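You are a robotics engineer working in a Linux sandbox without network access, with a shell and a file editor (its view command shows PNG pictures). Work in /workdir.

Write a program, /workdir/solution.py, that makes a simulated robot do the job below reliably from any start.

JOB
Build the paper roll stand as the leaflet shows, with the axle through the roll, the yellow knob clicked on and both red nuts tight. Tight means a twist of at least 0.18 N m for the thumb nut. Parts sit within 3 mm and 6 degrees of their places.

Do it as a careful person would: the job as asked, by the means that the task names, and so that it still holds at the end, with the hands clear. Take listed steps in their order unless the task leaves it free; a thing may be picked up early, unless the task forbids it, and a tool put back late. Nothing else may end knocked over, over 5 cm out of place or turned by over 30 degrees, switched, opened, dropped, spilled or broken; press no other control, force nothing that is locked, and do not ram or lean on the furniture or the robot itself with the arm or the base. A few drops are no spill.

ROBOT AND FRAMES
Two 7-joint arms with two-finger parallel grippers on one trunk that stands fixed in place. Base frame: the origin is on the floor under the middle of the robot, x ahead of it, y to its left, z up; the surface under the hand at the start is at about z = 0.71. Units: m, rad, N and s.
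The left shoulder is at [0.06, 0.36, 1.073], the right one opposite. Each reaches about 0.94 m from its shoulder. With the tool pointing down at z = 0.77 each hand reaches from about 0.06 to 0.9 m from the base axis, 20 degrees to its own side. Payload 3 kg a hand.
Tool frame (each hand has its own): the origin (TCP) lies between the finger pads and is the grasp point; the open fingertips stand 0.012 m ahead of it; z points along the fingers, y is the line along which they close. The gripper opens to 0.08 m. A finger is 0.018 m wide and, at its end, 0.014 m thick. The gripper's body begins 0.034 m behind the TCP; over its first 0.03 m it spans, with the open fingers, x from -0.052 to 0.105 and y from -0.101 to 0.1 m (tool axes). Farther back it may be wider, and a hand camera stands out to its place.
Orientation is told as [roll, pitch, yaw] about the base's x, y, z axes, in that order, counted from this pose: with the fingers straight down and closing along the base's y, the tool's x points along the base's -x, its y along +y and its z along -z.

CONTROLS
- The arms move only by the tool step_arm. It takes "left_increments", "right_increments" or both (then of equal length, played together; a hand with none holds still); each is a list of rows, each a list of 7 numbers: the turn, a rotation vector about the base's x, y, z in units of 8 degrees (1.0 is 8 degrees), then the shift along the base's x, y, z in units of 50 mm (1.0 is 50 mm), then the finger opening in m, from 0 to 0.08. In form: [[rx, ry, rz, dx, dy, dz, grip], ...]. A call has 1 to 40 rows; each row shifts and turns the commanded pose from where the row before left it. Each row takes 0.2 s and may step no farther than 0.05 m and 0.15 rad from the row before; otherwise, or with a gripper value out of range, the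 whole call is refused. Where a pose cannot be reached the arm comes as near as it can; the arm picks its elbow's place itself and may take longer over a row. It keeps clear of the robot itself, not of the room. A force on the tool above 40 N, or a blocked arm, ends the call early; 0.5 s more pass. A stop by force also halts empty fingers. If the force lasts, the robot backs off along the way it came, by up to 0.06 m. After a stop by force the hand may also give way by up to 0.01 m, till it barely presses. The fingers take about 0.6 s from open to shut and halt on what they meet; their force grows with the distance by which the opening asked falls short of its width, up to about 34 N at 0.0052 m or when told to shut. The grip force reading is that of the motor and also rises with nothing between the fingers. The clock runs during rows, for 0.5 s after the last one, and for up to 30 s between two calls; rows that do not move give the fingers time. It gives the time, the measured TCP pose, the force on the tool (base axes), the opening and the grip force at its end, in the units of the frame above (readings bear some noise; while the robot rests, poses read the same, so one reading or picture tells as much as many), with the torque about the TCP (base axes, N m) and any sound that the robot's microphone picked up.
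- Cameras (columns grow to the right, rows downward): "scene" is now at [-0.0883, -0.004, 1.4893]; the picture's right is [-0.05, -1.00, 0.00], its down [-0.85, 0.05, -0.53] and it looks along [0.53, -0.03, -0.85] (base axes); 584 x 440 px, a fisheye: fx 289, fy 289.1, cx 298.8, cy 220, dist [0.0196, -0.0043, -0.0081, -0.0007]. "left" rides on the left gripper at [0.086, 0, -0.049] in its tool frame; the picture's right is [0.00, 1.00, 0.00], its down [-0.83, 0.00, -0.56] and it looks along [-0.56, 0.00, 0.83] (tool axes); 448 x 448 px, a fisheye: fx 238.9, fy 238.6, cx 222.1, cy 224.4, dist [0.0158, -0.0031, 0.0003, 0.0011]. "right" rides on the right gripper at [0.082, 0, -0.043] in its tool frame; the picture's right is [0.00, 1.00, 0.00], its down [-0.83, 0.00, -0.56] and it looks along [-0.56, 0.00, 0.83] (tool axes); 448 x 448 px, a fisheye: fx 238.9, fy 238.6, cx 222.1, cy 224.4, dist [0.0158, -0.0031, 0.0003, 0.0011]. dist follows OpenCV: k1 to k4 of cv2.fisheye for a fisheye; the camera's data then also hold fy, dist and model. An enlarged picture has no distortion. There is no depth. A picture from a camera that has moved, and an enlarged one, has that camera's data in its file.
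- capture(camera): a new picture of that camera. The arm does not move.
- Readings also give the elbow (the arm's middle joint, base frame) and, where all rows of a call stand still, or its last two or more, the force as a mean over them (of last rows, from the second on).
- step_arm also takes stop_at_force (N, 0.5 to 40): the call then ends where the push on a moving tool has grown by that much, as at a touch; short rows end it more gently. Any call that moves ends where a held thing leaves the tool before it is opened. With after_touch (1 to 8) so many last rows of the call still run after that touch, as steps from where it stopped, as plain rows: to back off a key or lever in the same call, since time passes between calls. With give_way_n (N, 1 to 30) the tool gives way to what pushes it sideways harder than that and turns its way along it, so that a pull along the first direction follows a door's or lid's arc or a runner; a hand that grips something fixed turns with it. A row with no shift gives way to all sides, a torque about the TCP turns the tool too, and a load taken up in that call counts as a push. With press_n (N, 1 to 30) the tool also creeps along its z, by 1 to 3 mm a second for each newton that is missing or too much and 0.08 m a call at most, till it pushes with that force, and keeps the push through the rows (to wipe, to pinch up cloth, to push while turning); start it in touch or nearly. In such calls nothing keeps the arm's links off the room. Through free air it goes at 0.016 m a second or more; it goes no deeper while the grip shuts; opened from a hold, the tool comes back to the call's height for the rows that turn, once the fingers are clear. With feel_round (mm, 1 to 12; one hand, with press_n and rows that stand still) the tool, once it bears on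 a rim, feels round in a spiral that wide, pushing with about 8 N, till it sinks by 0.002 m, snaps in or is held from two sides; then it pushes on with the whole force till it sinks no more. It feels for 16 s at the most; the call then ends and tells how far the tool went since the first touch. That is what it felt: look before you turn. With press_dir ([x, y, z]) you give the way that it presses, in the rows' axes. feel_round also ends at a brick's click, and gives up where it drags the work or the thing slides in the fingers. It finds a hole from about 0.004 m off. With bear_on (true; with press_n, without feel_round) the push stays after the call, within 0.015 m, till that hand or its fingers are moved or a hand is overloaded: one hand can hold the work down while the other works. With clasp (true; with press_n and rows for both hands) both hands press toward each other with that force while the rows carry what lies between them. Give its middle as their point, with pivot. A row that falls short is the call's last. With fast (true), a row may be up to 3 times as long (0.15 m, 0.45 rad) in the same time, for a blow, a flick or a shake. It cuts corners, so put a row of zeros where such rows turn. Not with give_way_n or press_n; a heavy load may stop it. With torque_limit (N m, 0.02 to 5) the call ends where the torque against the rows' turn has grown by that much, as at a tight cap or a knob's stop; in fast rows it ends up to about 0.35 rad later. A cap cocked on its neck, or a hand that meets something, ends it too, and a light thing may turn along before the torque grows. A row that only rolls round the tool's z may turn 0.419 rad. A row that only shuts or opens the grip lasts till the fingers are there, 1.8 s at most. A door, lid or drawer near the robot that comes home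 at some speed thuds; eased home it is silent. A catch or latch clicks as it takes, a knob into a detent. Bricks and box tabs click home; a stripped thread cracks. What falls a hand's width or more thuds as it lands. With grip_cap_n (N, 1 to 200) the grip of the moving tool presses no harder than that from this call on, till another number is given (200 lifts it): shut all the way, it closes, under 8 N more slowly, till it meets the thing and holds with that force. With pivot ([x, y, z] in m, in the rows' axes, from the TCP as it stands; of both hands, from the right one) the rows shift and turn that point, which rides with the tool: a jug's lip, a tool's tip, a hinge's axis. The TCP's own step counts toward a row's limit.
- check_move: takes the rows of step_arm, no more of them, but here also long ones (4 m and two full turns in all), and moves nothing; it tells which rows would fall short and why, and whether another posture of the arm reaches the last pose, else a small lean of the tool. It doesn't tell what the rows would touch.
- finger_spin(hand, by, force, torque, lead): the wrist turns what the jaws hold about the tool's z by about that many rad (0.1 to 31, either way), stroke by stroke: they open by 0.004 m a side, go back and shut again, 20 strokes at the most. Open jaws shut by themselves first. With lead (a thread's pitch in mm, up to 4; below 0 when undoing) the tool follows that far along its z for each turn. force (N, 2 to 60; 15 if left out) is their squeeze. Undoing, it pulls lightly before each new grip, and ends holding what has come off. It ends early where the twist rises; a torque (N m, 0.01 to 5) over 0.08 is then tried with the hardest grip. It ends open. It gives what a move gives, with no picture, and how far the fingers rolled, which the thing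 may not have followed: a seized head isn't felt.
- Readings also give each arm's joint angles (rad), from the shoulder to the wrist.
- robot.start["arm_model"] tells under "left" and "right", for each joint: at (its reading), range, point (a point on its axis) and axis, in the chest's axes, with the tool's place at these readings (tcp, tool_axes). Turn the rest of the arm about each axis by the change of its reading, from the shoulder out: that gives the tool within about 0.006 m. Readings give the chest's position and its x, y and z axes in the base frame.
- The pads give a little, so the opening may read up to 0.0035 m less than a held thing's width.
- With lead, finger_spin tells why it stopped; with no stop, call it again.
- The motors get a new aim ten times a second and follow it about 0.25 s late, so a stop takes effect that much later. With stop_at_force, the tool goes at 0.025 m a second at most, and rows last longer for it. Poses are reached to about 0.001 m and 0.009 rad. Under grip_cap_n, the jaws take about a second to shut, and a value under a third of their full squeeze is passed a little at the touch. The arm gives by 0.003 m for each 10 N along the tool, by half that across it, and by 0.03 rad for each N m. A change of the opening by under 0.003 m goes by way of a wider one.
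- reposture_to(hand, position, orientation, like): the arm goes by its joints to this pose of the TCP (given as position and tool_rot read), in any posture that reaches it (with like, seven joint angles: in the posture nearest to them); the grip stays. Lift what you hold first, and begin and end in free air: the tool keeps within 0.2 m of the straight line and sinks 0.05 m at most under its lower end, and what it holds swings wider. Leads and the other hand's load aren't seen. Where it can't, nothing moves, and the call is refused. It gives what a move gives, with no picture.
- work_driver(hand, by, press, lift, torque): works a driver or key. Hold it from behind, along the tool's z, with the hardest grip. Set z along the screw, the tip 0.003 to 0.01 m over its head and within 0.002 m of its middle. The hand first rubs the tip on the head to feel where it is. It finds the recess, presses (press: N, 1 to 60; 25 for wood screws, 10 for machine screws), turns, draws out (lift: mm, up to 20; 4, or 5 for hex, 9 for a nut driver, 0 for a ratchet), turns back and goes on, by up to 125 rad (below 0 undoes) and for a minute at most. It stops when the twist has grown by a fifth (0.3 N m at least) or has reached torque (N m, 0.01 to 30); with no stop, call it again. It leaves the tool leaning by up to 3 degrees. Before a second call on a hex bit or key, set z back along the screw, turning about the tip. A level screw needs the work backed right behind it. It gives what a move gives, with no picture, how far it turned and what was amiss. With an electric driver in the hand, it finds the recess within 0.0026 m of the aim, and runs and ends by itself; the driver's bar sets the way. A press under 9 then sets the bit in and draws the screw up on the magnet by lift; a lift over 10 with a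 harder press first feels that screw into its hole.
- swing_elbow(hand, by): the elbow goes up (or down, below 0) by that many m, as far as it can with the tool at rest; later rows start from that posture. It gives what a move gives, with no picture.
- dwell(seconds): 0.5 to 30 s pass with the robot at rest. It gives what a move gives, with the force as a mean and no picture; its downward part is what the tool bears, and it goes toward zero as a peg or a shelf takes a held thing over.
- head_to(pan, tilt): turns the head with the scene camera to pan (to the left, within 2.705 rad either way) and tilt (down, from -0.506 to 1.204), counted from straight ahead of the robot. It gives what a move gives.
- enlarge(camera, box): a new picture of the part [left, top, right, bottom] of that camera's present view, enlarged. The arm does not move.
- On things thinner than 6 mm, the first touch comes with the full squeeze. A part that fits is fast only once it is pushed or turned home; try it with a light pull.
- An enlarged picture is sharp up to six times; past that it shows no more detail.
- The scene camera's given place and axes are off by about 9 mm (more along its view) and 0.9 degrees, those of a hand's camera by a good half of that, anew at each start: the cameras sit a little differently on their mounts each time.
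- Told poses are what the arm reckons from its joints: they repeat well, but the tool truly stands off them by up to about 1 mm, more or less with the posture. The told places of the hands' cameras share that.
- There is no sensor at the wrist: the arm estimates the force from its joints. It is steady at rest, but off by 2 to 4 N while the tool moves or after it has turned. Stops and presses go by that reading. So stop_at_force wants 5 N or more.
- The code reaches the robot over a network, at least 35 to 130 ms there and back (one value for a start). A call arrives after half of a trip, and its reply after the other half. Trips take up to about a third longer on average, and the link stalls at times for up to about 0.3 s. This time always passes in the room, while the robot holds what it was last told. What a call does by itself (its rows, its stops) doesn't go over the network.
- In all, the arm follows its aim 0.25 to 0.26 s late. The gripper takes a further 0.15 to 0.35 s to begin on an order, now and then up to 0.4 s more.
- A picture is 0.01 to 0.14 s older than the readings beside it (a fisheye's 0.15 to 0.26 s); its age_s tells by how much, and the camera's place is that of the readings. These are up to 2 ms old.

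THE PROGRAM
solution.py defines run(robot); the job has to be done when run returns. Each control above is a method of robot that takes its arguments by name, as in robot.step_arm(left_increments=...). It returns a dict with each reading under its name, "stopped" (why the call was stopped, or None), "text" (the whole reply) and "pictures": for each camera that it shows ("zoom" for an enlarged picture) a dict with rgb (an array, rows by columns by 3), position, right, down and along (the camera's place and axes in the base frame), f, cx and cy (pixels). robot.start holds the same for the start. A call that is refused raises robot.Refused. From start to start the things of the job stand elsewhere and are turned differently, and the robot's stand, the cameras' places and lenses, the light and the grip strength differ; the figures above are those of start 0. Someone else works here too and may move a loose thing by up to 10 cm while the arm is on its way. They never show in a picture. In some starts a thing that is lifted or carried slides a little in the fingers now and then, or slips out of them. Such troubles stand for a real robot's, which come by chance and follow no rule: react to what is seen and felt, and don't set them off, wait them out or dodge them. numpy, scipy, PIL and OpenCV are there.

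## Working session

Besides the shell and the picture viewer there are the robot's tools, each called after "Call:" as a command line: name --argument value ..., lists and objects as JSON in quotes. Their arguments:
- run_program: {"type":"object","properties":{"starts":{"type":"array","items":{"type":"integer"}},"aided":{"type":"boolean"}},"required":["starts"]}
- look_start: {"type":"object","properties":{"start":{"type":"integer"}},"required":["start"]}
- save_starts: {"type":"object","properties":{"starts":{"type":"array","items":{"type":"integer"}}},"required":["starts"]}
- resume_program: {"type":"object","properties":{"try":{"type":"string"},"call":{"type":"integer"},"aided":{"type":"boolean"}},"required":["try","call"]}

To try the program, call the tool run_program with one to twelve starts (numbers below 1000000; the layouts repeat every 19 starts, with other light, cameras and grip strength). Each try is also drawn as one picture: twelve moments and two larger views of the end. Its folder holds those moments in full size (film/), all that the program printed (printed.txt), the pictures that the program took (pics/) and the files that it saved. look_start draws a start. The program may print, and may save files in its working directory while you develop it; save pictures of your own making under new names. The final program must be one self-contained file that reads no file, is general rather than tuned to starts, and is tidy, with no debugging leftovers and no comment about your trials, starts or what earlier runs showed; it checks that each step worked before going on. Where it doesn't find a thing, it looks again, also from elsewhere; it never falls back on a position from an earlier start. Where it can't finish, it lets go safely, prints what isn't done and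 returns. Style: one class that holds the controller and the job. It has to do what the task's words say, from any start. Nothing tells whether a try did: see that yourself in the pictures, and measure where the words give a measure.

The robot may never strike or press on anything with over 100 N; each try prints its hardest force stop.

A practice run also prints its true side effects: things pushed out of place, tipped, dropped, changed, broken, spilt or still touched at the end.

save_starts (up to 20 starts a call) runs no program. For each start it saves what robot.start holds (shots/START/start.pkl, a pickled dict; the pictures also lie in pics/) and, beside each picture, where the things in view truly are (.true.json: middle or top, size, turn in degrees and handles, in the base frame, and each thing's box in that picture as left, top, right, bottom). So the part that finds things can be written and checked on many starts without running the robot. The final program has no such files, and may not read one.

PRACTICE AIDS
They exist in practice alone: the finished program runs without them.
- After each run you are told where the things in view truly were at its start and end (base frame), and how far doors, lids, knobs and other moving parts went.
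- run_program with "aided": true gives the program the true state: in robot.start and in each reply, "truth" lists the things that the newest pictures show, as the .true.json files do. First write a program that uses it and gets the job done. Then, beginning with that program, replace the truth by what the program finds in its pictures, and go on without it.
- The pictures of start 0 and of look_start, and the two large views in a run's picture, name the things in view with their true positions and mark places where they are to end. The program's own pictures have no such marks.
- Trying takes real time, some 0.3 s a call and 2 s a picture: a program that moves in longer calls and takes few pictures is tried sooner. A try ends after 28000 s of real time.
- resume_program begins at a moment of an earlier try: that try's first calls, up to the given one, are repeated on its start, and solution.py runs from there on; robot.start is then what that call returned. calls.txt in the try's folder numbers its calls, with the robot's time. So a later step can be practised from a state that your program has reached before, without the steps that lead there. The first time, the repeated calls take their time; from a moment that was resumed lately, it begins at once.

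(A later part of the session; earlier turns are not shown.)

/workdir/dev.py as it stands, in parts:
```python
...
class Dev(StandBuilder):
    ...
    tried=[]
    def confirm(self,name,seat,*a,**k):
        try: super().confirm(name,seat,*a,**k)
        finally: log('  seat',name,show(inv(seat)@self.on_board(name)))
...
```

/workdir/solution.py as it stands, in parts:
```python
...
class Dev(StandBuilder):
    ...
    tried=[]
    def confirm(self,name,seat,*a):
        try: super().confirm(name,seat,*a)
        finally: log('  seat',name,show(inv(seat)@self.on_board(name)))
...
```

Call:
run_program --starts '[94,95,96,97,98,99,100,101,102,103,104,105]'

```text
start 94: the program ran to its end; ended at 539 s after 322 calls; force stops 0; side effects: none; picture: runs/063_start94/film.png
truly, at the start (base frame, m): roll stand board middle [0.405, -0.039, 0.731], turned 87.0 degrees; forked side piece middle [0.471, -0.302, 0.72], turned 9.0 degrees; forked side piece middle [0.468, -0.392, 0.72], turned 10.0 degrees; wooden axle middle [0.39, 0.349, 0.729], turned 171.0 degrees; drawing paper roll middle [0.457, 0.339, 0.742], turned 171.0 degrees; pen ledge middle [0.547, 0.325, 0.729], turned -99.0 degrees; paper clamp bar middle [0.341, 0.357, 0.726], turned -99.0 degrees; thumb nut middle [0.263, 0.028, 0.718], turned 34.0 degrees; thumb nut middle [0.281, -0.305, 0.718], turned 98.0 degrees; axle knob middle [0.32, -0.38, 0.725], turned 176.0 degrees; pine green marker cap middle [0.737, -0.341, 0.826], turned -74.0 degrees; salmon marker cap middle [0.749, -0.33, 0.829], turned -101.0 degrees; yellow marker cap middle [0.762, -0.322, 0.825], turned -96.0 degrees; roll stand leaflet middle [0.771, 0.352, 0.843], turned -90.0 degrees; lilac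 marker cap middle [0.735, -0.381, 0.82], turned 26.0 degrees; mint green marker cap middle [0.749, -0.373, 0.823], turned 41.0 degrees
truly, at the end (base frame, m): roll stand board middle [0.444, -0.044, 0.731], turned -89.0 degrees; forked side piece middle [0.477, 0.071, 0.769], turned 91.0 degrees; forked side piece middle [0.482, -0.159, 0.769], turned -90.0 degrees; wooden axle middle [0.479, -0.039, 0.775], turned -179.0 degrees; drawing paper roll middle [0.48, -0.042, 0.771], turned 1.0 degrees; pen ledge middle [0.547, 0.324, 0.729], turned -99.0 degrees; paper clamp bar middle [0.341, 0.357, 0.726], turned -99.0 degrees; thumb nut middle [0.263, 0.028, 0.718], turned 34.0 degrees; thumb nut middle [0.281, -0.305, 0.718], turned 98.0 degrees; axle knob middle [0.321, -0.378, 0.726], turned 175.0 degrees; small black parts tray middle [0.432, -0.342, 0.715], turned -95.0 degrees; large black parts tray middle [0.463, 0.338, 0.719], turned -99.0 degrees
Trouble: the fork1 is not where it was.
Trouble: the knob is stuck fast on the small tray.
Trouble: the knob is stuck fast on the small tray.
Not done: the knob, centring the roll, the ledge, the bar, the right nut, the left nut, the last look.

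start 95: the program ran to its end; ended at 1071 s after 591 calls; force stops 0; side effects: none; picture: runs/063_start95/film.png
truly, at the start (base frame, m): roll stand board middle [0.476, -0.011, 0.731], turned -7.0 degrees; forked side piece middle [0.452, -0.285, 0.72], turned -62.0 degrees; forked side piece middle [0.441, -0.374, 0.72], turned -62.0 degrees; wooden axle middle [0.359, 0.354, 0.729], turned 179.0 degrees; drawing paper roll middle [0.427, 0.353, 0.742], turned 179.0 degrees; pen ledge middle [0.556, 0.392, 0.729], turned 95.0 degrees; paper clamp bar middle [0.309, 0.355, 0.726], turned -91.0 degrees; thumb nut middle [0.34, -0.158, 0.718], turned 0.0 degrees; thumb nut middle [0.489, -0.213, 0.718], turned -143.0 degrees; axle knob middle [0.421, -0.204, 0.72], turned 9.0 degrees; pine green marker cap middle [0.737, -0.29, 0.826], turned -74.0 degrees; salmon marker cap middle [0.749, -0.28, 0.829], turned -101.0 degrees; lilac marker cap middle [0.735, -0.331, 0.82], turned 26.0 degrees; yellow marker cap middle [0.762, -0.272, 0.825], turned -96.0 degrees; mint green marker cap middle [0.749, -0.323, 0.823], turned 41.0 degrees; turquoise marker cap middle [0.777, -0.273, 0.825], turned -79.0 degrees
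truly, at the end (base frame, m): roll stand board middle [0.451, -0.01, 0.731], turned -89.0 degrees; forked side piece middle [0.49, -0.123, 0.769], turned 92.0 degrees; forked side piece middle [0.483, 0.106, 0.769], turned 92.0 degrees; wooden axle middle [0.486, -0.006, 0.775], turned -178.0 degrees; drawing paper roll middle [0.486, -0.008, 0.771], turned -95.0 degrees; pen ledge middle [0.486, -0.009, 0.82], turned 92.0 degrees; paper clamp bar middle [0.398, -0.011, 0.735], turned -89.0 degrees; thumb nut middle [0.395, 0.114, 0.748], turned -25.0 degrees; thumb nut middle [0.402, -0.136, 0.748], turned 137.0 degrees; axle knob middle [0.49, -0.144, 0.775], turned -178.0 degrees; small black parts tray middle [0.409, -0.323, 0.715], turned -99.0 degrees; emerald green marker cap middle [0.683, -0.147, 0.716], turned -77.0 degrees; rose pink marker cap middle [0.697, -0.139, 0.716], turned -79.0 degrees
Trouble: the fork1 is not where it was.
Traceback (most recent call last):
  File "solution.py", line 1696, in attempt
    step(*arguments)
    ~~~~^^^^^^^^^^^^
  File "solution.py", line 1774, in traced
    try: step(*a)
         ~~~~^^^^
  File "solution.py", line 1688, in inspect
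    self.confirm("ledge", self.mounted.pop("ledge")[1], {"left": self.corners("ledge")}, tolerance=0.009)
    ~~~~~~~~~~~~^^^^^^^^^^^^^^^^^^^^^^^^^^^^^^^^^^^^^^^^^^^^^^^^^^^^^^^^^^^^^^^^^^^^^^^^^^^^^^^^^^^^^^^^^
TypeError: Dev.confirm() got an unexpected keyword argument 'tolerance'

start 96: the program ran to its end; ended at 1118 s after 609 calls; force stops 0; side effects: none; picture: runs/063_start96/film.png
truly, at the start (base frame, m): roll stand board middle [0.577, 0.087, 0.731], turned -88.0 degrees; forked side piece middle [0.579, -0.152, 0.72], turned -2.0 degrees; forked side piece middle [0.581, -0.242, 0.72], turned -2.0 degrees; wooden axle middle [0.457, 0.496, 0.729], turned 172.0 degrees; drawing paper roll middle [0.525, 0.487, 0.742], turned 172.0 degrees; pen ledge middle [0.671, 0.537, 0.729], turned -103.0 degrees; paper clamp bar middle [0.408, 0.504, 0.726], turned -98.0 degrees; thumb nut middle [0.425, 0.128, 0.718], turned 15.0 degrees; thumb nut middle [0.56, -0.351, 0.718], turned 26.0 degrees; axle knob middle [0.375, -0.217, 0.72], turned -33.0 degrees; small black parts tray middle [0.542, -0.196, 0.715], turned -92.0 degrees; pine green marker cap middle [0.837, -0.191, 0.826], turned -74.0 degrees; salmon marker cap middle [0.849, -0.18, 0.829], turned -101.0 degrees; lilac marker cap middle [0.835, -0.231, 0.82], turned 26.0 degrees; yellow marker cap middle [0.862, -0.172, 0.825], turned -96.0 degrees; mint green marker cap middle [0.849, -0.223, 0.823], turned 41.0 degrees
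truly, at the end (base frame, m): roll stand board middle [0.57, 0.099, 0.731], turned -90.0 degrees; forked side piece middle [0.605, -0.016, 0.769], turned 90.0 degrees; forked side piece middle [0.606, 0.213, 0.769], turned 90.0 degrees; wooden axle middle [0.606, 0.101, 0.775], turned 180.0 degrees; drawing paper roll middle [0.605, 0.098, 0.771], turned -112.0 degrees; pen ledge middle [0.605, 0.098, 0.82], turned -90.0 degrees; paper clamp bar middle [0.518, 0.098, 0.735], turned -91.0 degrees; thumb nut middle [0.519, 0.224, 0.748], turned -69.0 degrees; thumb nut middle [0.517, -0.026, 0.748], turned 31.0 degrees; axle knob middle [0.605, -0.037, 0.775], turned 0.0 degrees; small black parts tray middle [0.542, -0.196, 0.715], turned -92.0 degrees; emerald green marker cap middle [0.783, -0.047, 0.716], turned -77.0 degrees; rose pink marker cap middle [0.797, -0.039, 0.716], turned -79.0 degrees; peach marker cap middle [0.814, -0.058, 0.716], turned -77.0 degrees
Trouble: a part slipped out of the fingers.
Trouble: a part slipped out of the fingers.
Traceback (most recent call last):
  File "solution.py", line 1696, in attempt
    step(*arguments)
    ~~~~^^^^^^^^^^^^
  File "solution.py", line 1774, in traced
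    try: step(*a)
         ~~~~^^^^
  File "solution.py", line 1688, in inspect
    self.confirm("ledge", self.mounted.pop("ledge")[1], {"left": self.corners("ledge")}, tolerance=0.009)
    ~~~~~~~~~~~~^^^^^^^^^^^^^^^^^^^^^^^^^^^^^^^^^^^^^^^^^^^^^^^^^^^^^^^^^^^^^^^^^^^^^^^^^^^^^^^^^^^^^^^^^
TypeError: Dev.confirm() got an unexpected keyword argument 'tolerance'

start 97: the program ran to its end; ended at 1022 s after 547 calls; force stops 0; side effects: none; picture: runs/063_start97/film.png
truly, at the start (base frame, m): roll stand board middle [0.625, 0.055, 0.731], turned -85.0 degrees; forked side piece middle [0.615, -0.236, 0.72], turned -74.0 degrees; forked side piece middle [0.618, -0.326, 0.72], turned -74.0 degrees; wooden axle middle [0.542, 0.416, 0.729], turned -175.0 degrees; drawing paper roll middle [0.61, 0.422, 0.742], turned -175.0 degrees; pen ledge middle [0.701, 0.43, 0.729], turned -85.0 degrees; paper clamp bar middle [0.493, 0.413, 0.726], turned -85.0 degrees; thumb nut middle [0.453, 0.084, 0.718], turned -102.0 degrees; thumb nut middle [0.426, -0.36, 0.718], turned -32.0 degrees; axle knob middle [0.437, -0.301, 0.72], turned -57.0 degrees; small black parts tray middle [0.578, -0.281, 0.715], turned -90.0 degrees; pine green marker cap middle [0.887, -0.24, 0.826], turned -74.0 degrees; lilac marker cap middle [0.885, -0.281, 0.82], turned 26.0 degrees; salmon marker cap middle [0.899, -0.23, 0.829], turned -101.0 degrees; mint green marker cap middle [0.899, -0.273, 0.823], turned 41.0 degrees; yellow marker cap middle [0.912, -0.222, 0.825], turned -96.0 degrees
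truly, at the end (base frame, m): roll stand board middle [0.621, 0.056, 0.731], turned -84.0 degrees; forked side piece middle [0.668, -0.055, 0.769], turned 96.0 degrees; forked side piece middle [0.645, 0.174, 0.769], turned 96.0 degrees; wooden axle middle [0.656, 0.063, 0.775], turned -175.0 degrees; drawing paper roll middle [0.656, 0.059, 0.771], turned -175.0 degrees; pen ledge middle [0.656, 0.06, 0.82], turned -84.0 degrees; paper clamp bar middle [0.57, 0.051, 0.735], turned -84.0 degrees; thumb nut middle [0.557, 0.175, 0.748], turned -123.0 degrees; thumb nut middle [0.581, -0.074, 0.748], turned -60.0 degrees; axle knob middle [0.669, -0.075, 0.775], turned 5.0 degrees; emerald green marker cap middle [0.833, -0.097, 0.716], turned -77.0 degrees; rose pink marker cap middle [0.847, -0.089, 0.716], turned -79.0 degrees; small black parts tray middle [0.578, -0.281, 0.715], turned -90.0 degrees; peach marker cap middle [0.864, -0.108, 0.716], turned -77.0 degrees
Trouble: the nut2 does not go over its stud.
Traceback (most recent call last):
  File "solution.py", line 1696, in attempt
    step(*arguments)
    ~~~~^^^^^^^^^^^^
  File "solution.py", line 1774, in traced
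    try: step(*a)
         ~~~~^^^^
  File "solution.py", line 1688, in inspect
    self.confirm("ledge", self.mounted.pop("ledge")[1], {"left": self.corners("ledge")}, tolerance=0.009)
    ~~~~~~~~~~~~^^^^^^^^^^^^^^^^^^^^^^^^^^^^^^^^^^^^^^^^^^^^^^^^^^^^^^^^^^^^^^^^^^^^^^^^^^^^^^^^^^^^^^^^^
TypeError: Dev.confirm() got an unexpected keyword argument 'tolerance'

start 98: the program ran to its end; ended at 1379 s after 897 calls; force stops 0; side effects: none; picture: runs/063_start98/film.png
truly, at the start (base frame, m): roll stand board middle [0.41, 0.107, 0.731], turned 75.0 degrees; forked side piece middle [0.465, -0.163, 0.72], turned -110.0 degrees; forked side piece middle [0.482, -0.251, 0.72], turned -110.0 degrees; wooden axle middle [0.36, 0.489, 0.729], turned 178.0 degrees; drawing paper roll middle [0.428, 0.487, 0.742], turned 178.0 degrees; pen ledge middle [0.579, 0.229, 0.725], turned 85.0 degrees; paper clamp bar middle [0.31, 0.492, 0.726], turned -92.0 degrees; thumb nut middle [0.361, -0.295, 0.722], turned -97.0 degrees; thumb nut middle [0.276, -0.119, 0.718], turned 146.0 degrees; axle knob middle [0.254, -0.191, 0.72], turned 25.0 degrees; small black parts tray middle [0.436, -0.212, 0.715], turned -82.0 degrees; large black parts tray middle [0.434, 0.487, 0.719], turned -92.0 degrees; pine green marker cap middle [0.737, -0.19, 0.826], turned -74.0 degrees; salmon marker cap middle [0.749, -0.18, 0.829], turned -101.0 degrees; yellow marker cap middle [0.762, -0.172, 0.825], turned -96.0 degrees; lilac marker cap middle [0.735, -0.231, 0.82], turned 26.0 degrees
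truly, at the end (base frame, m): roll stand board middle [0.426, 0.142, 0.731], turned -98.0 degrees; forked side piece middle [0.477, 0.251, 0.769], turned 82.0 degrees; forked side piece middle [0.446, 0.022, 0.769], turned -98.0 degrees; wooden axle middle [0.462, 0.14, 0.775], turned 172.0 degrees; drawing paper roll middle [0.462, 0.136, 0.771], turned -8.0 degrees; pen ledge middle [0.574, 0.23, 0.725], turned 83.0 degrees; paper clamp bar middle [0.311, 0.492, 0.726], turned -92.0 degrees; thumb nut middle [0.361, -0.295, 0.722], turned -97.0 degrees; thumb nut middle [0.276, -0.119, 0.718], turned 146.0 degrees; axle knob middle [0.443, 0.004, 0.775], turned 172.0 degrees; large black parts tray middle [0.435, 0.487, 0.719], turned -92.0 degrees
Trouble: the fork2 is not where it was.
Trouble: the left hand met something on its way to the ledge.
Trouble: the ledge does not come to lie right.
Trouble: a part slipped out of the fingers.
Trouble: a part slipped out of the fingers.
Trouble: the ledge does not come to lie right.
Trouble: the ledge does not come to lie right.
Trouble: the ledge does not come to lie right.
Not done: the ledge, the bar, the right nut, the left nut, the last look.

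start 99: the program ran to its end; ended at 385 s after 236 calls; force stops 0; side effects: none; picture: runs/063_start99/film.png
truly, at the start (base frame, m): roll stand board middle [0.473, -0.012, 0.731], turned 127.0 degrees; forked side piece middle [0.451, -0.255, 0.72], turned 0.0 degrees; forked side piece middle [0.455, -0.345, 0.72], turned 0.0 degrees; wooden axle middle [0.394, 0.39, 0.729], turned -178.0 degrees; drawing paper roll middle [0.462, 0.392, 0.742], turned -178.0 degrees; pen ledge middle [0.553, 0.395, 0.729], turned -88.0 degrees; paper clamp bar middle [0.345, 0.389, 0.726], turned -88.0 degrees; thumb nut middle [0.267, -0.275, 0.718], turned -166.0 degrees; thumb nut middle [0.428, -0.445, 0.718], turned 152.0 degrees; axle knob middle [0.277, -0.146, 0.72], turned -11.0 degrees; pine green marker cap middle [0.737, -0.291, 0.826], turned -74.0 degrees; salmon marker cap middle [0.749, -0.28, 0.829], turned -101.0 degrees; lilac marker cap middle [0.735, -0.331, 0.82], turned 26.0 degrees; yellow marker cap middle [0.762, -0.272, 0.825], turned -96.0 degrees; mint green marker cap middle [0.749, -0.323, 0.823], turned 41.0 degrees; turquoise marker cap middle [0.777, -0.274, 0.825], turned -79.0 degrees
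truly, at the end (base frame, m): roll stand board middle [0.473, -0.012, 0.731], turned 127.0 degrees; forked side piece middle [0.451, -0.255, 0.72], turned 25.0 degrees; forked side piece middle [0.425, -0.366, 0.72], turned -138.0 degrees; wooden axle middle [0.394, 0.39, 0.729], turned -178.0 degrees; drawing paper roll middle [0.462, 0.392, 0.742], turned -178.0 degrees; pen ledge middle [0.553, 0.395, 0.729], turned -88.0 degrees; paper clamp bar middle [0.345, 0.389, 0.726], turned -88.0 degrees; thumb nut middle [0.267, -0.275, 0.718], turned -166.0 degrees; thumb nut middle [0.428, -0.445, 0.718], turned 152.0 degrees; axle knob middle [0.277, -0.146, 0.72], turned -11.0 degrees; large black parts tray middle [0.469, 0.392, 0.719], turned -88.0 degrees; small black parts tray middle [0.415, -0.3, 0.715], turned -90.0 degrees
Trouble: a part slipped out of the fingers.
Trouble: the right hand met something on its way to the fork1.
Trouble: the right hand cannot get at the fork1.
Trouble: the right hand met something on its way to the fork1.
Trouble: the right hand met something on its way to the fork1.
Trouble: the right hand met something on its way to the fork1.
Trouble: the right hand cannot get at the fork1.
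Not done: the first side piece, turning the board, the second side piece, the roll on its axle, the knob, centring the roll, the ledge, the bar, the right nut, the left nut, the last look.

start 100: the program ran to its end; ended at 1055 s after 579 calls; force stops 0; side effects: none; picture: runs/063_start100/film.png
truly, at the start (base frame, m): roll stand board middle [0.496, -0.076, 0.731], turned -88.0 degrees; forked side piece middle [0.496, -0.32, 0.72], turned 15.0 degrees; forked side piece middle [0.524, -0.406, 0.72], turned 15.0 degrees; wooden axle middle [0.413, 0.28, 0.729], turned 177.0 degrees; drawing paper roll middle [0.481, 0.277, 0.742], turned 177.0 degrees; pen ledge middle [0.594, 0.293, 0.729], turned 73.0 degrees; paper clamp bar middle [0.363, 0.283, 0.726], turned -93.0 degrees; thumb nut middle [0.371, -0.519, 0.718], turned -127.0 degrees; thumb nut middle [0.351, -0.183, 0.718], turned 144.0 degrees; axle knob middle [0.427, -0.543, 0.72], turned 4.0 degrees; small black parts tray middle [0.473, -0.373, 0.715], turned -75.0 degrees; emerald green marker cap middle [0.733, -0.247, 0.716], turned -77.0 degrees; rose pink marker cap middle [0.747, -0.239, 0.716], turned -79.0 degrees; pine green marker cap middle [0.787, -0.39, 0.826], turned -74.0 degrees; salmon marker cap middle [0.799, -0.38, 0.829], turned -101.0 degrees; roll stand leaflet middle [0.786, 0.32, 0.843], turned -90.0 degrees
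truly, at the end (base frame, m): roll stand board middle [0.492, -0.07, 0.731], turned -90.0 degrees; forked side piece middle [0.528, 0.045, 0.769], turned 90.0 degrees; forked side piece middle [0.527, -0.184, 0.769], turned 90.0 degrees; wooden axle middle [0.528, -0.066, 0.775], turned 180.0 degrees; drawing paper roll middle [0.528, -0.069, 0.771], turned -28.0 degrees; pen ledge middle [0.527, -0.07, 0.82], turned 90.0 degrees; paper clamp bar middle [0.439, -0.069, 0.735], turned -90.0 degrees; thumb nut middle [0.44, 0.056, 0.748], turned -158.0 degrees; thumb nut middle [0.439, -0.194, 0.748], turned 151.0 degrees; axle knob middle [0.527, -0.204, 0.775], turned 180.0 degrees; small black parts tray middle [0.473, -0.373, 0.715], turned -75.0 degrees
Trouble: the fork1 is not where it was.
Traceback (most recent call last):
  File "solution.py", line 1696, in attempt
    step(*arguments)
    ~~~~^^^^^^^^^^^^
  File "solution.py", line 1774, in traced
    try: step(*a)
         ~~~~^^^^
  File "solution.py", line 1688, in inspect
    self.confirm("ledge", self.mounted.pop("ledge")[1], {"left": self.corners("ledge")}, tolerance=0.009)
    ~~~~~~~~~~~~^^^^^^^^^^^^^^^^^^^^^^^^^^^^^^^^^^^^^^^^^^^^^^^^^^^^^^^^^^^^^^^^^^^^^^^^^^^^^^^^^^^^^^^^^
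TypeError: Dev.confirm() got an unexpected keyword argument 'tolerance'

start 101: the program ran to its end; ended at 945 s after 496 calls; force stops 0; side effects: none; picture: runs/063_start101/film.png
truly, at the start (base frame, m): roll stand board middle [0.512, 0.027, 0.731], turned -87.0 degrees; forked side piece middle [0.521, -0.205, 0.72], turned 0.0 degrees; forked side piece middle [0.524, -0.295, 0.72], turned 0.0 degrees; wooden axle middle [0.432, 0.437, 0.729], turned 176.0 degrees; drawing paper roll middle [0.5, 0.433, 0.742], turned 176.0 degrees; pen ledge middle [0.609, 0.39, 0.729], turned -97.0 degrees; paper clamp bar middle [0.382, 0.441, 0.726], turned -94.0 degrees; thumb nut middle [0.387, 0.042, 0.718], turned -47.0 degrees; thumb nut middle [0.336, -0.203, 0.718], turned -124.0 degrees; axle knob middle [0.351, -0.062, 0.72], turned -29.0 degrees; large black parts tray middle [0.506, 0.433, 0.719], turned -94.0 degrees; pine green marker cap middle [0.787, -0.24, 0.826], turned -74.0 degrees; salmon marker cap middle [0.799, -0.23, 0.829], turned -101.0 degrees; lilac marker cap middle [0.785, -0.281, 0.82], turned 26.0 degrees; mint green marker cap middle [0.799, -0.273, 0.823], turned 41.0 degrees; yellow marker cap middle [0.812, -0.222, 0.825], turned -96.0 degrees
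truly, at the end (base frame, m): roll stand board middle [0.513, 0.032, 0.731], turned -88.0 degrees; forked side piece middle [0.552, -0.082, 0.769], turned 92.0 degrees; forked side piece middle [0.544, 0.148, 0.769], turned 92.0 degrees; wooden axle middle [0.548, 0.036, 0.775], turned -178.0 degrees; drawing paper roll middle [0.548, 0.032, 0.771], turned -14.0 degrees; pen ledge middle [0.548, 0.033, 0.82], turned -88.0 degrees; paper clamp bar middle [0.461, 0.03, 0.735], turned -88.0 degrees; thumb nut middle [0.465, -0.095, 0.748], turned -39.0 degrees; thumb nut middle [0.456, 0.155, 0.748], turned 178.0 degrees; axle knob middle [0.553, -0.102, 0.775], turned -178.0 degrees; small black parts tray middle [0.484, -0.25, 0.715], turned -90.0 degrees; emerald green marker cap middle [0.733, -0.097, 0.716], turned -77.0 degrees; rose pink marker cap middle [0.747, -0.089, 0.716], turned -79.0 degrees; peach marker cap middle [0.764, -0.108, 0.716], turned -77.0 degrees
Traceback (most recent call last):
  File "solution.py", line 1696, in attempt
    step(*arguments)
    ~~~~^^^^^^^^^^^^
  File "solution.py", line 1774, in traced
    try: step(*a)
         ~~~~^^^^
  File "solution.py", line 1688, in inspect
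    self.confirm("ledge", self.mounted.pop("ledge")[1], {"left": self.corners("ledge")}, tolerance=0.009)
    ~~~~~~~~~~~~^^^^^^^^^^^^^^^^^^^^^^^^^^^^^^^^^^^^^^^^^^^^^^^^^^^^^^^^^^^^^^^^^^^^^^^^^^^^^^^^^^^^^^^^^
TypeError: Dev.confirm() got an unexpected keyword argument 'tolerance'

start 102: the program ran to its end; ended at 1037 s after 567 calls; force stops 0; side effects: none; picture: runs/063_start102/film.png
truly, at the start (base frame, m): roll stand board middle [0.471, 0.053, 0.731], turned -74.0 degrees; forked side piece middle [0.522, -0.245, 0.72], turned -64.0 degrees; forked side piece middle [0.54, -0.333, 0.72], turned -64.0 degrees; wooden axle middle [0.416, 0.415, 0.729], turned -176.0 degrees; drawing paper roll middle [0.484, 0.419, 0.742], turned -176.0 degrees; pen ledge middle [0.61, 0.377, 0.729], turned -96.0 degrees; paper clamp bar middle [0.366, 0.412, 0.726], turned -86.0 degrees; thumb nut middle [0.404, -0.326, 0.722], turned -78.0 degrees; thumb nut middle [0.328, -0.275, 0.718], turned 123.0 degrees; axle knob middle [0.311, 0.004, 0.72], turned -125.0 degrees; pine green marker cap middle [0.787, -0.241, 0.826], turned -74.0 degrees; salmon marker cap middle [0.799, -0.23, 0.829], turned -101.0 degrees; yellow marker cap middle [0.812, -0.222, 0.825], turned -96.0 degrees; turquoise marker cap middle [0.827, -0.224, 0.825], turned -79.0 degrees; lilac marker cap middle [0.785, -0.281, 0.82], turned 26.0 degrees; mint green marker cap middle [0.799, -0.273, 0.823], turned 41.0 degrees
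truly, at the end (base frame, m): roll stand board middle [0.477, 0.047, 0.731], turned -93.0 degrees; forked side piece middle [0.507, -0.069, 0.769], turned 87.0 degrees; forked side piece middle [0.518, 0.16, 0.769], turned 87.0 degrees; wooden axle middle [0.513, 0.049, 0.775], turned 177.0 degrees; drawing paper roll middle [0.513, 0.047, 0.771], turned 15.0 degrees; pen ledge middle [0.512, 0.046, 0.82], turned -93.0 degrees; paper clamp bar middle [0.425, 0.049, 0.735], turned -93.0 degrees; thumb nut middle [0.431, 0.175, 0.748], turned -136.0 degrees; thumb nut middle [0.419, -0.075, 0.748], turned 85.0 degrees; axle knob middle [0.506, -0.089, 0.775], turned -3.0 degrees; emerald green marker cap middle [0.733, -0.097, 0.716], turned -77.0 degrees; small black parts tray middle [0.493, -0.295, 0.715], turned -81.0 degrees
Traceback (most recent call last):
  File "solution.py", line 1696, in attempt
    step(*arguments)
    ~~~~^^^^^^^^^^^^
  File "solution.py", line 1774, in traced
    try: step(*a)
         ~~~~^^^^
  File "solution.py", line 1688, in inspect
    self.confirm("ledge", self.mounted.pop("ledge")[1], {"left": self.corners("ledge")}, tolerance=0.009)
    ~~~~~~~~~~~~^^^^^^^^^^^^^^^^^^^^^^^^^^^^^^^^^^^^^^^^^^^^^^^^^^^^^^^^^^^^^^^^^^^^^^^^^^^^^^^^^^^^^^^^^
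TypeError: Dev.confirm() got an unexpected keyword argument 'tolerance'

start 103: the program ran to its end; ended at 1045 s after 545 calls; force stops 0; side effects: none; picture: runs/063_start103/film.png
truly, at the start (base frame, m): roll stand board middle [0.503, -0.035, 0.731], turned -127.0 degrees; forked side piece middle [0.514, -0.291, 0.72], turned -1.0 degrees; forked side piece middle [0.517, -0.382, 0.72], turned -1.0 degrees; wooden axle middle [0.444, 0.328, 0.729], turned -176.0 degrees; drawing paper roll middle [0.512, 0.333, 0.742], turned -176.0 degrees; pen ledge middle [0.59, 0.344, 0.729], turned -85.0 degrees; paper clamp bar middle [0.395, 0.325, 0.726], turned -86.0 degrees; thumb nut middle [0.306, -0.358, 0.718], turned 81.0 degrees; thumb nut middle [0.335, -0.265, 0.718], turned 82.0 degrees; axle knob middle [0.308, -0.417, 0.72], turned -124.0 degrees; large black parts tray middle [0.518, 0.333, 0.719], turned -86.0 degrees; small black parts tray middle [0.477, -0.336, 0.715], turned -91.0 degrees; roll stand leaflet middle [0.827, 0.353, 0.843], turned -89.0 degrees; pine green marker cap middle [0.787, -0.34, 0.826], turned -74.0 degrees; salmon marker cap middle [0.799, -0.33, 0.829], turned -101.0 degrees; lilac marker cap middle [0.785, -0.381, 0.82], turned 26.0 degrees
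truly, at the end (base frame, m): roll stand board middle [0.492, -0.03, 0.731], turned -97.0 degrees; forked side piece middle [0.513, -0.148, 0.769], turned 83.0 degrees; forked side piece middle [0.542, 0.08, 0.769], turned 83.0 degrees; wooden axle middle [0.528, -0.03, 0.775], turned 173.0 degrees; drawing paper roll middle [0.528, -0.034, 0.771], turned -7.0 degrees; pen ledge middle [0.527, -0.034, 0.82], turned -97.0 degrees; paper clamp bar middle [0.441, -0.024, 0.735], turned -97.0 degrees; thumb nut middle [0.425, -0.147, 0.748], turned 61.0 degrees; thumb nut middle [0.456, 0.101, 0.748], turned -1.0 degrees; axle knob middle [0.512, -0.167, 0.775], turned -7.0 degrees; small black parts tray middle [0.477, -0.336, 0.715], turned -91.0 degrees; emerald green marker cap middle [0.733, -0.197, 0.716], turned -77.0 degrees
Trouble: the nut1 is not where it was.
Traceback (most recent call last):
  File "solution.py", line 1696, in attempt
    step(*arguments)
    ~~~~^^^^^^^^^^^^
  File "solution.py", line 1774, in traced
    try: step(*a)
         ~~~~^^^^
  File "solution.py", line 1688, in inspect
    self.confirm("ledge", self.mounted.pop("ledge")[1], {"left": self.corners("ledge")}, tolerance=0.009)
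    ~~~~~~~~~~~~^^^^^^^^^^^^^^^^^^^^^^^^^^^^^^^^^^^^^^^^^^^^^^^^^^^^^^^^^^^^^^^^^^^^^^^^^^^^^^^^^^^^^^^^^
TypeError: Dev.confirm() got an unexpected keyword argument 'tolerance'

start 104: the program ran to its end; ended at 1019 s after 545 calls; force stops 0; side effects: none; picture: runs/063_start104/film.png
truly, at the start (base frame, m): roll stand board middle [0.521, 0.015, 0.731], turned -172.0 degrees; forked side piece middle [0.48, -0.332, 0.72], turned -75.0 degrees; forked side piece middle [0.482, -0.422, 0.72], turned -75.0 degrees; wooden axle middle [0.435, 0.353, 0.729], turned 174.0 degrees; drawing paper roll middle [0.503, 0.347, 0.742], turned 174.0 degrees; pen ledge middle [0.638, 0.295, 0.729], turned -101.0 degrees; paper clamp bar middle [0.385, 0.358, 0.726], turned -96.0 degrees; thumb nut middle [0.377, -0.191, 0.718], turned -51.0 degrees; thumb nut middle [0.475, -0.161, 0.718], turned -145.0 degrees; axle knob middle [0.451, -0.221, 0.72], turned 47.0 degrees; large black parts tray middle [0.509, 0.346, 0.719], turned -96.0 degrees; pine green marker cap middle [0.787, -0.34, 0.826], turned -74.0 degrees; salmon marker cap middle [0.799, -0.33, 0.829], turned -101.0 degrees; roll stand leaflet middle [0.805, 0.365, 0.843], turned -90.0 degrees; yellow marker cap middle [0.812, -0.322, 0.825], turned -96.0 degrees; emerald green marker cap middle [0.733, -0.197, 0.716], turned -77.0 degrees
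truly, at the end (base frame, m): roll stand board middle [0.489, -0.003, 0.731], turned -95.0 degrees; forked side piece middle [0.534, 0.108, 0.769], turned 85.0 degrees; forked side piece middle [0.515, -0.12, 0.769], turned 85.0 degrees; wooden axle middle [0.525, -0.003, 0.775], turned 175.0 degrees; drawing paper roll middle [0.525, -0.006, 0.771], turned 46.0 degrees; pen ledge middle [0.524, -0.006, 0.82], turned -95.0 degrees; paper clamp bar middle [0.437, 0.002, 0.735], turned -95.0 degrees; thumb nut middle [0.426, -0.123, 0.748], turned -51.0 degrees; thumb nut middle [0.448, 0.126, 0.748], turned 34.0 degrees; axle knob middle [0.514, -0.14, 0.775], turned 175.0 degrees; small black parts tray middle [0.443, -0.376, 0.715], turned -91.0 degrees
Trouble: the nut2 is not where it was.
Traceback (most recent call last):
  File "solution.py", line 1696, in attempt
    step(*arguments)
    ~~~~^^^^^^^^^^^^
  File "solution.py", line 1774, in traced
    try: step(*a)
         ~~~~^^^^
  File "solution.py", line 1688, in inspect
    self.confirm("ledge", self.mounted.pop("ledge")[1], {"left": self.corners("ledge")}, tolerance=0.009)
    ~~~~~~~~~~~~^^^^^^^^^^^^^^^^^^^^^^^^^^^^^^^^^^^^^^^^^^^^^^^^^^^^^^^^^^^^^^^^^^^^^^^^^^^^^^^^^^^^^^^^^
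TypeError: Dev.confirm() got an unexpected keyword argument 'tolerance'

start 105: the program ran to its end; ended at 981 s after 496 calls; force stops 0; side effects: none; picture: runs/063_start105/film.png
truly, at the start (base frame, m): roll stand board middle [0.569, -0.027, 0.731], turned -94.0 degrees; forked side piece middle [0.57, -0.294, 0.72], turned 5.0 degrees; forked side piece middle [0.575, -0.384, 0.72], turned 5.0 degrees; wooden axle middle [0.488, 0.335, 0.729], turned 175.0 degrees; drawing paper roll middle [0.556, 0.329, 0.742], turned 175.0 degrees; pen ledge middle [0.689, 0.395, 0.729], turned 80.0 degrees; paper clamp bar middle [0.438, 0.339, 0.726], turned -95.0 degrees; thumb nut middle [0.384, -0.221, 0.718], turned 101.0 degrees; thumb nut middle [0.561, -0.48, 0.718], turned 48.0 degrees; axle knob middle [0.445, -0.351, 0.724], turned 69.0 degrees; large black parts tray middle [0.562, 0.328, 0.719], turned -95.0 degrees; small black parts tray middle [0.534, -0.34, 0.715], turned -89.0 degrees; roll stand leaflet middle [0.864, 0.356, 0.843], turned -88.0 degrees; pine green marker cap middle [0.837, -0.34, 0.826], turned -74.0 degrees; salmon marker cap middle [0.849, -0.33, 0.829], turned -101.0 degrees; lilac marker cap middle [0.835, -0.381, 0.82], turned 26.0 degrees
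truly, at the end (base frame, m): roll stand board middle [0.567, -0.022, 0.731], turned -95.0 degrees; forked side piece middle [0.592, -0.14, 0.769], turned 85.0 degrees; forked side piece middle [0.613, 0.089, 0.769], turned 85.0 degrees; wooden axle middle [0.603, -0.022, 0.775], turned 175.0 degrees; drawing paper roll middle [0.603, -0.025, 0.771], turned -5.0 degrees; pen ledge middle [0.602, -0.025, 0.82], turned 85.0 degrees; paper clamp bar middle [0.515, -0.018, 0.735], turned -95.0 degrees; thumb nut middle [0.504, -0.142, 0.748], turned 112.0 degrees; thumb nut middle [0.527, 0.107, 0.748], turned -50.0 degrees; axle knob middle [0.59, -0.16, 0.775], turned 175.0 degrees; small black parts tray middle [0.534, -0.34, 0.715], turned -89.0 degrees; emerald green marker cap middle [0.783, -0.197, 0.716], turned -77.0 degrees; rose pink marker cap middle [0.797, -0.189, 0.716], turned -79.0 degrees
Traceback (most recent call last):
  File "solution.py", line 1696, in attempt
    step(*arguments)
    ~~~~^^^^^^^^^^^^
  File "solution.py", line 1774, in traced
    try: step(*a)
         ~~~~^^^^
  File "solution.py", line 1688, in inspect
    self.confirm("ledge", self.mounted.pop("ledge")[1], {"left": self.corners("ledge")}, tolerance=0.009)
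    ~~~~~~~~~~~~^^^^^^^^^^^^^^^^^^^^^^^^^^^^^^^^^^^^^^^^^^^^^^^^^^^^^^^^^^^^^^^^^^^^^^^^^^^^^^^^^^^^^^^^^
TypeError: Dev.confirm() got an unexpected keyword argument 'tolerance'
```

```bash
cd /workdir && python3 - <<'E'
s=open('dev.py').read()
s=s.replace("def confirm(self,name,seat,*a):\n        try: super().confirm(name,seat,*a)","def confirm(self,name,seat,*a,**k):\n        try: super().confirm(name,seat,*a,**k)")
open('dev.py','w').write(s)
E
grep -v "check:\|reposture\|dwell" runs/063_start99/log.txt | sed -n '14,70p' | cut -c1-210
```

```text
 spot roll view 8 [462.3 391.5 743.8] [ 0.  -0.  91.6] 0.91*1.0 0.65*0.7 0.56*0.7
 spot large tray view 8 [469.9 392.9 709.5] [ 0.1  0.  91.6] 0.79*1.0 0.72*0.8 0.53*0.8
== 1 call 51 t=91
== begin mount_fork ('fork1',)
 meas 3-3 #56 fork1 0.88 [0.3 1.1 0.2] [ 0.1 -0.2  0. ]
 meas 4-4 #58 fork1 0.85 [ 0.1  0.2 -0.2] [ 0.  0. -0.]
 #60 t=101 step_arm {'stop_at_force': 9} r [ 433.2 -344.6  730.2] F[-0.3  0.1 -1.1] T[ 0.04 -0.07  0.03] o65.0 
 #63 t=106 step_arm {} r [ 439.  -246.6  821.4] F[ 1.   1.1 -2.1] T[-0.17 -0.03  0.15] o0.0 stopped in row 11 (right hand): the held thing left the tool; the commanded pose is now the measured one
!! ['mount_fork:1277', 'hand_over:1262', 'go:549', 'move:465', 'play:457']
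>>> Trouble: a part slipped out of the fingers.
== T1 call 63 t=106
recover {'left': None, 'right': 'fork1'} set()
 spot fork1 view 11 [ 386.8 -377.4  720.3] [-13.9  -0.   12.6] 0.89*1.0 0.89*1.0 0.89*1.0 0.89*1.0 0.89*1.0 0.89*1.0 0.89*1.0 0.89*1.0
 examine fork1 views 12 True [ 387.5 -374.9  721. ] [-0.9 -0.1 12.6] 0.77 0.77 0.77 0.77 0.77 0.77
 fit 5 #83 v[12, 13] fork1 0.77 [ 0. -0.  0.] [0. 0. 0.] [0.82, 0.72]
recovered {'left': None, 'right': None}
 meas 6-6 #92 fork1 0.90 [0.3 0.2 0.3] [1.7 0.4 0.1]
 meas 7-7 #94 fork1 0.89 [-0.4  0.  -0.4] [-0.1 -0.3  0. ]
 #96 t=158 step_arm {'stop_at_force': 9} r [ 454.1 -360.1  736. ] F[-1.  -0.5  2.6] T[-0.04 -0.04 -0.08] o64.5 stopped in row 7 (right hand): the force on the tool changed by as much as was asked; the commanded
!! ['mount_fork:1276', 'fetch:1149', 'lay_right:1154', 'take:1097']
>>> Trouble: the right hand met something on its way to the fork1.
== T2 call 96 t=158
recover {'left': None, 'right': None} {'fork1'}
 spot fork1 view 16 [ 386.6 -376.3  720.8] [ 0.  -0.1 12.6] 0.90*1.0 0.90*1.0 0.90*1.0 0.90*0.9 0.90*0.9 0.90*0.9 0.90*0.9 0.90*0.9
 examine fork1 views 17 True [ 387.3 -374.8  721.2] [-0.8 -0.  12.6] 0.76 0.76 0.76 0.76 0.76 0.76
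 fit 8 #115 v[17, 18] fork1 0.75 [ 0. -0.  0.] [ 0. -0.  0.] [0.8, 0.71]
recovered {'left': None, 'right': None}
!! ['mount_fork:1276', 'fetch:1149', 'lay_right:1156']
>>> Trouble: the right hand cannot get at the fork1.
== T3 call 119 t=198
recover {'left': None, 'right': None} {'fork1'}
 spot fork1 view 19 [ 385.1 -376.1  720. ] [ 2.  -5.6 13. ] 0.90*1.0 0.90*0.9 0.90*0.9 0.90*0.9 0.89*1.0 0.89*0.9 0.89*0.9 0.89*0.9
 examine fork1 views 20 True [ 387.5 -375.1  720.9] [-0.6 -0.1 12.6] 0.76 0.76 0.76 0.76 0.76 0.76
 fit 9 #133 v[20, 21] fork1 0.76 [0. 0. 0.] [0. 0. 0.] [0.8, 0.72]
recovered {'left': None, 'right': None}
 meas 10-10 #142 fork1 0.90 [0.1 0.2 0. ] [ 1.  -0.   0.1]
 meas 11-11 #144 fork1 0.90 [-0.4  0.3 -0.1] [ 0.2 -0.1  0. ]
 #146 t=243 step_arm {'stop_at_force': 9} r [ 429.1 -366.2  735.8] F[-0.7 -0.2  2.8] T[-0.11  0.08 -0.01] o64.5 stopped in row 7 (right hand): the force on the tool changed by as much as was asked; the commande
!! ['mount_fork:1276', 'fetch:1149', 'lay_right:1154', 'take:1097']
>>> Trouble: the right hand met something on its way to the fork1.
== T4 call 146 t=243
recover {'left': None, 'right': None} {'fork1'}
 spot fork1 view 24 [ 386.3 -376.4  720.9] [ 0.  -0.1 12.7] 0.90*1.0 0.90*1.0 0.90*0.9 0.90*0.9 0.90*0.9 0.89*1.0 0.89*1.0 0.89*1.0
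 examine fork1 views 25 True [ 387.2 -375.3  721.1] [-0.9 -0.1 12.5] 0.76 0.76 0.76 0.76 0.76 0.76
 fit 12 #166 v[25, 26] fork1 0.76 [0. 0. 0.] [0. 0. 0.] [0.8, 0.72]
recovered {'left': None, 'right': None}
 meas 13-13 #175 fork1 0.90 [ 0.2  0.5 -0. ] [1.  0.1 0.1]
 meas 14-14 #177 fork1 0.90 [-0.1 -0.1 -0.2] [ 0.3 -0.3  0. ]
 #179 t=293 step_arm {'stop_at_force': 9} r [ 428.9 -365.9  735.7] F[-0.4  0.3  1.7] T[-0.09 -0.11 -0.15] o64.5 stopped in row 8 (right hand): the force on the tool changed by as much as was asked; the commande
!! ['mount_fork:1276', 'fetch:1149', 'lay_right:1154', 'take:1097']
>>> Trouble: the right hand met something on its way to the fork1.
== T5 call 179 t=293
recover {'left': None, 'right': None} {'fork1'}
 spot fork1 view 29 [ 385.1 -376.1  720.6] [ 2.1 -5.3 13. ] 0.90*1.0 0.90*0.9 0.90*0.9 0.90*0.9 0.89*1.0 0.89*0.9 0.89*0.9 0.89*0.9
 examine fork1 views 30 True [ 387.1 -375.1  721. ] [-0.4 -0.1 12.6] 0.75 0.75 0.75 0.75 0.75 0.75
 fit 15 #199 v[30, 31] fork1 0.75 [ 0. -0. -0.] [ 0. -0.  0.] [0.79, 0.71]
recovered {'left': None, 'right': None}
```

View /workdir/runs/063_start99/film.png

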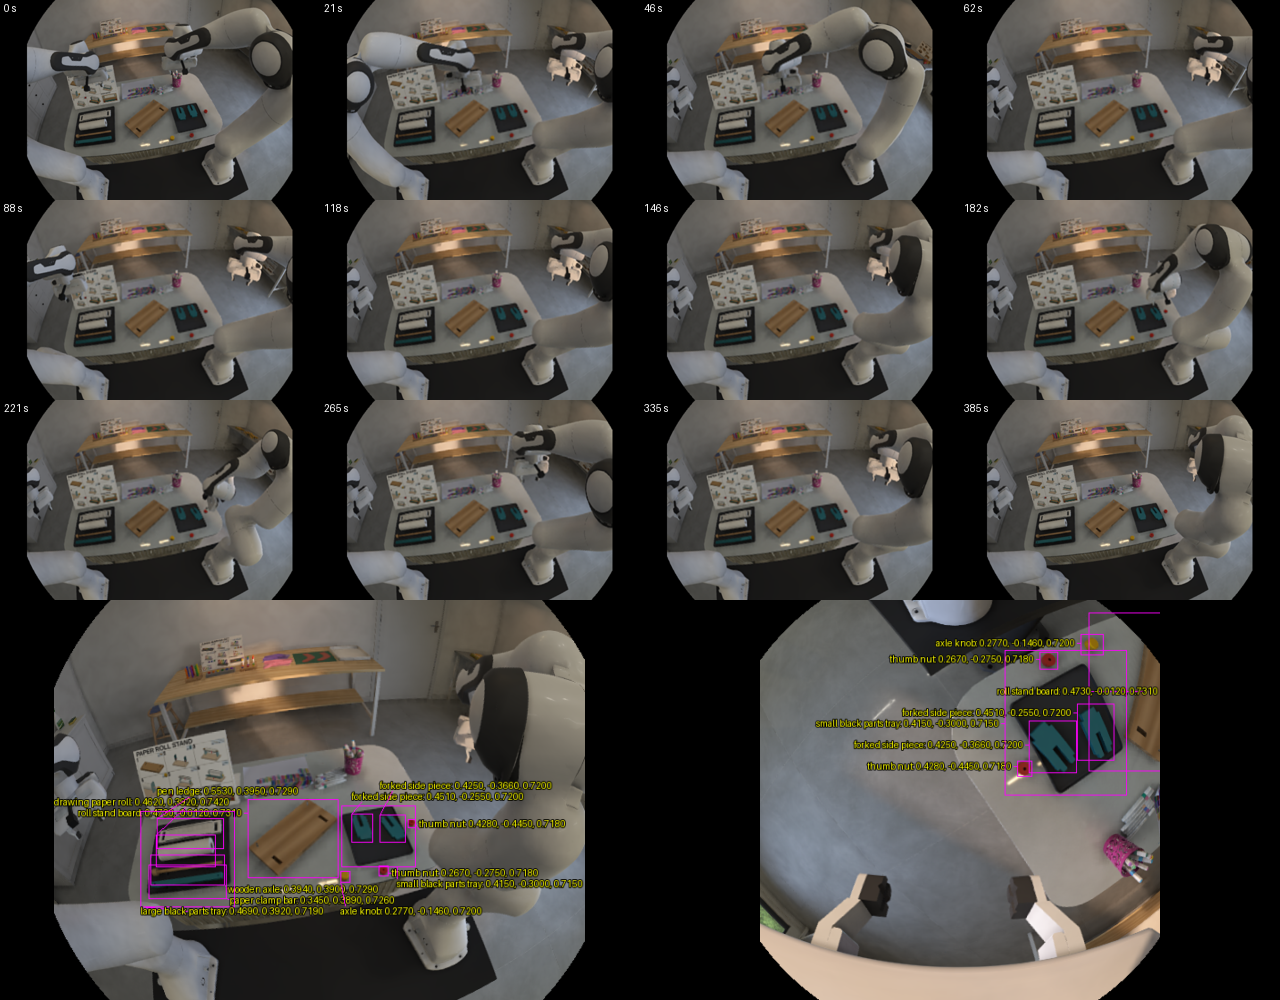

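```bash
cd /workdir; ls; ls runs | tail -5; wc -l src/*; grep -c "" runs/063_start98/log.txt
```

```text
__pycache__
build.py
dev.py
e1.py
ed.py
fs.py
k1.py
k2.py
kin.py
lib0.py
lint.py
m1.py
m2.py
m3.py
meas.py
o1.py
o10.py
o11.py
o12.py
o13.py
o14.py
o15.py
o16.py
o17.py
o18.py
o19.py
o2.py
o20.py
o21.py
o22.py
o3.py
o4.py
o5.py
o6.py
o7.py
o8.py
o9.py
off.py
pics
ps.py
runs
sheet.py
shots
solution.py
src
src_v1
src_v2
src_v3
src_v4
src_v5
src_v6
src_v7
src_v8
src_v9
start0
t.py
t_kin.py
t_loose.py
t_map.py
t_nut.py
t_pry.py
t_pry2.py
t_pry3.py
t_pry4.py
t_pry5.py
t_pry6.py
t_rep.py
t_survey.py
t_yaw.py
tmp
063_start95
063_start96
063_start97
063_start98
063_start99
  360 src/10_head.py
  497 src/20_body.py
  381 src/30_find.py
  488 src/40_job.py
    4 src/90_run.py
 1730 total
290
```

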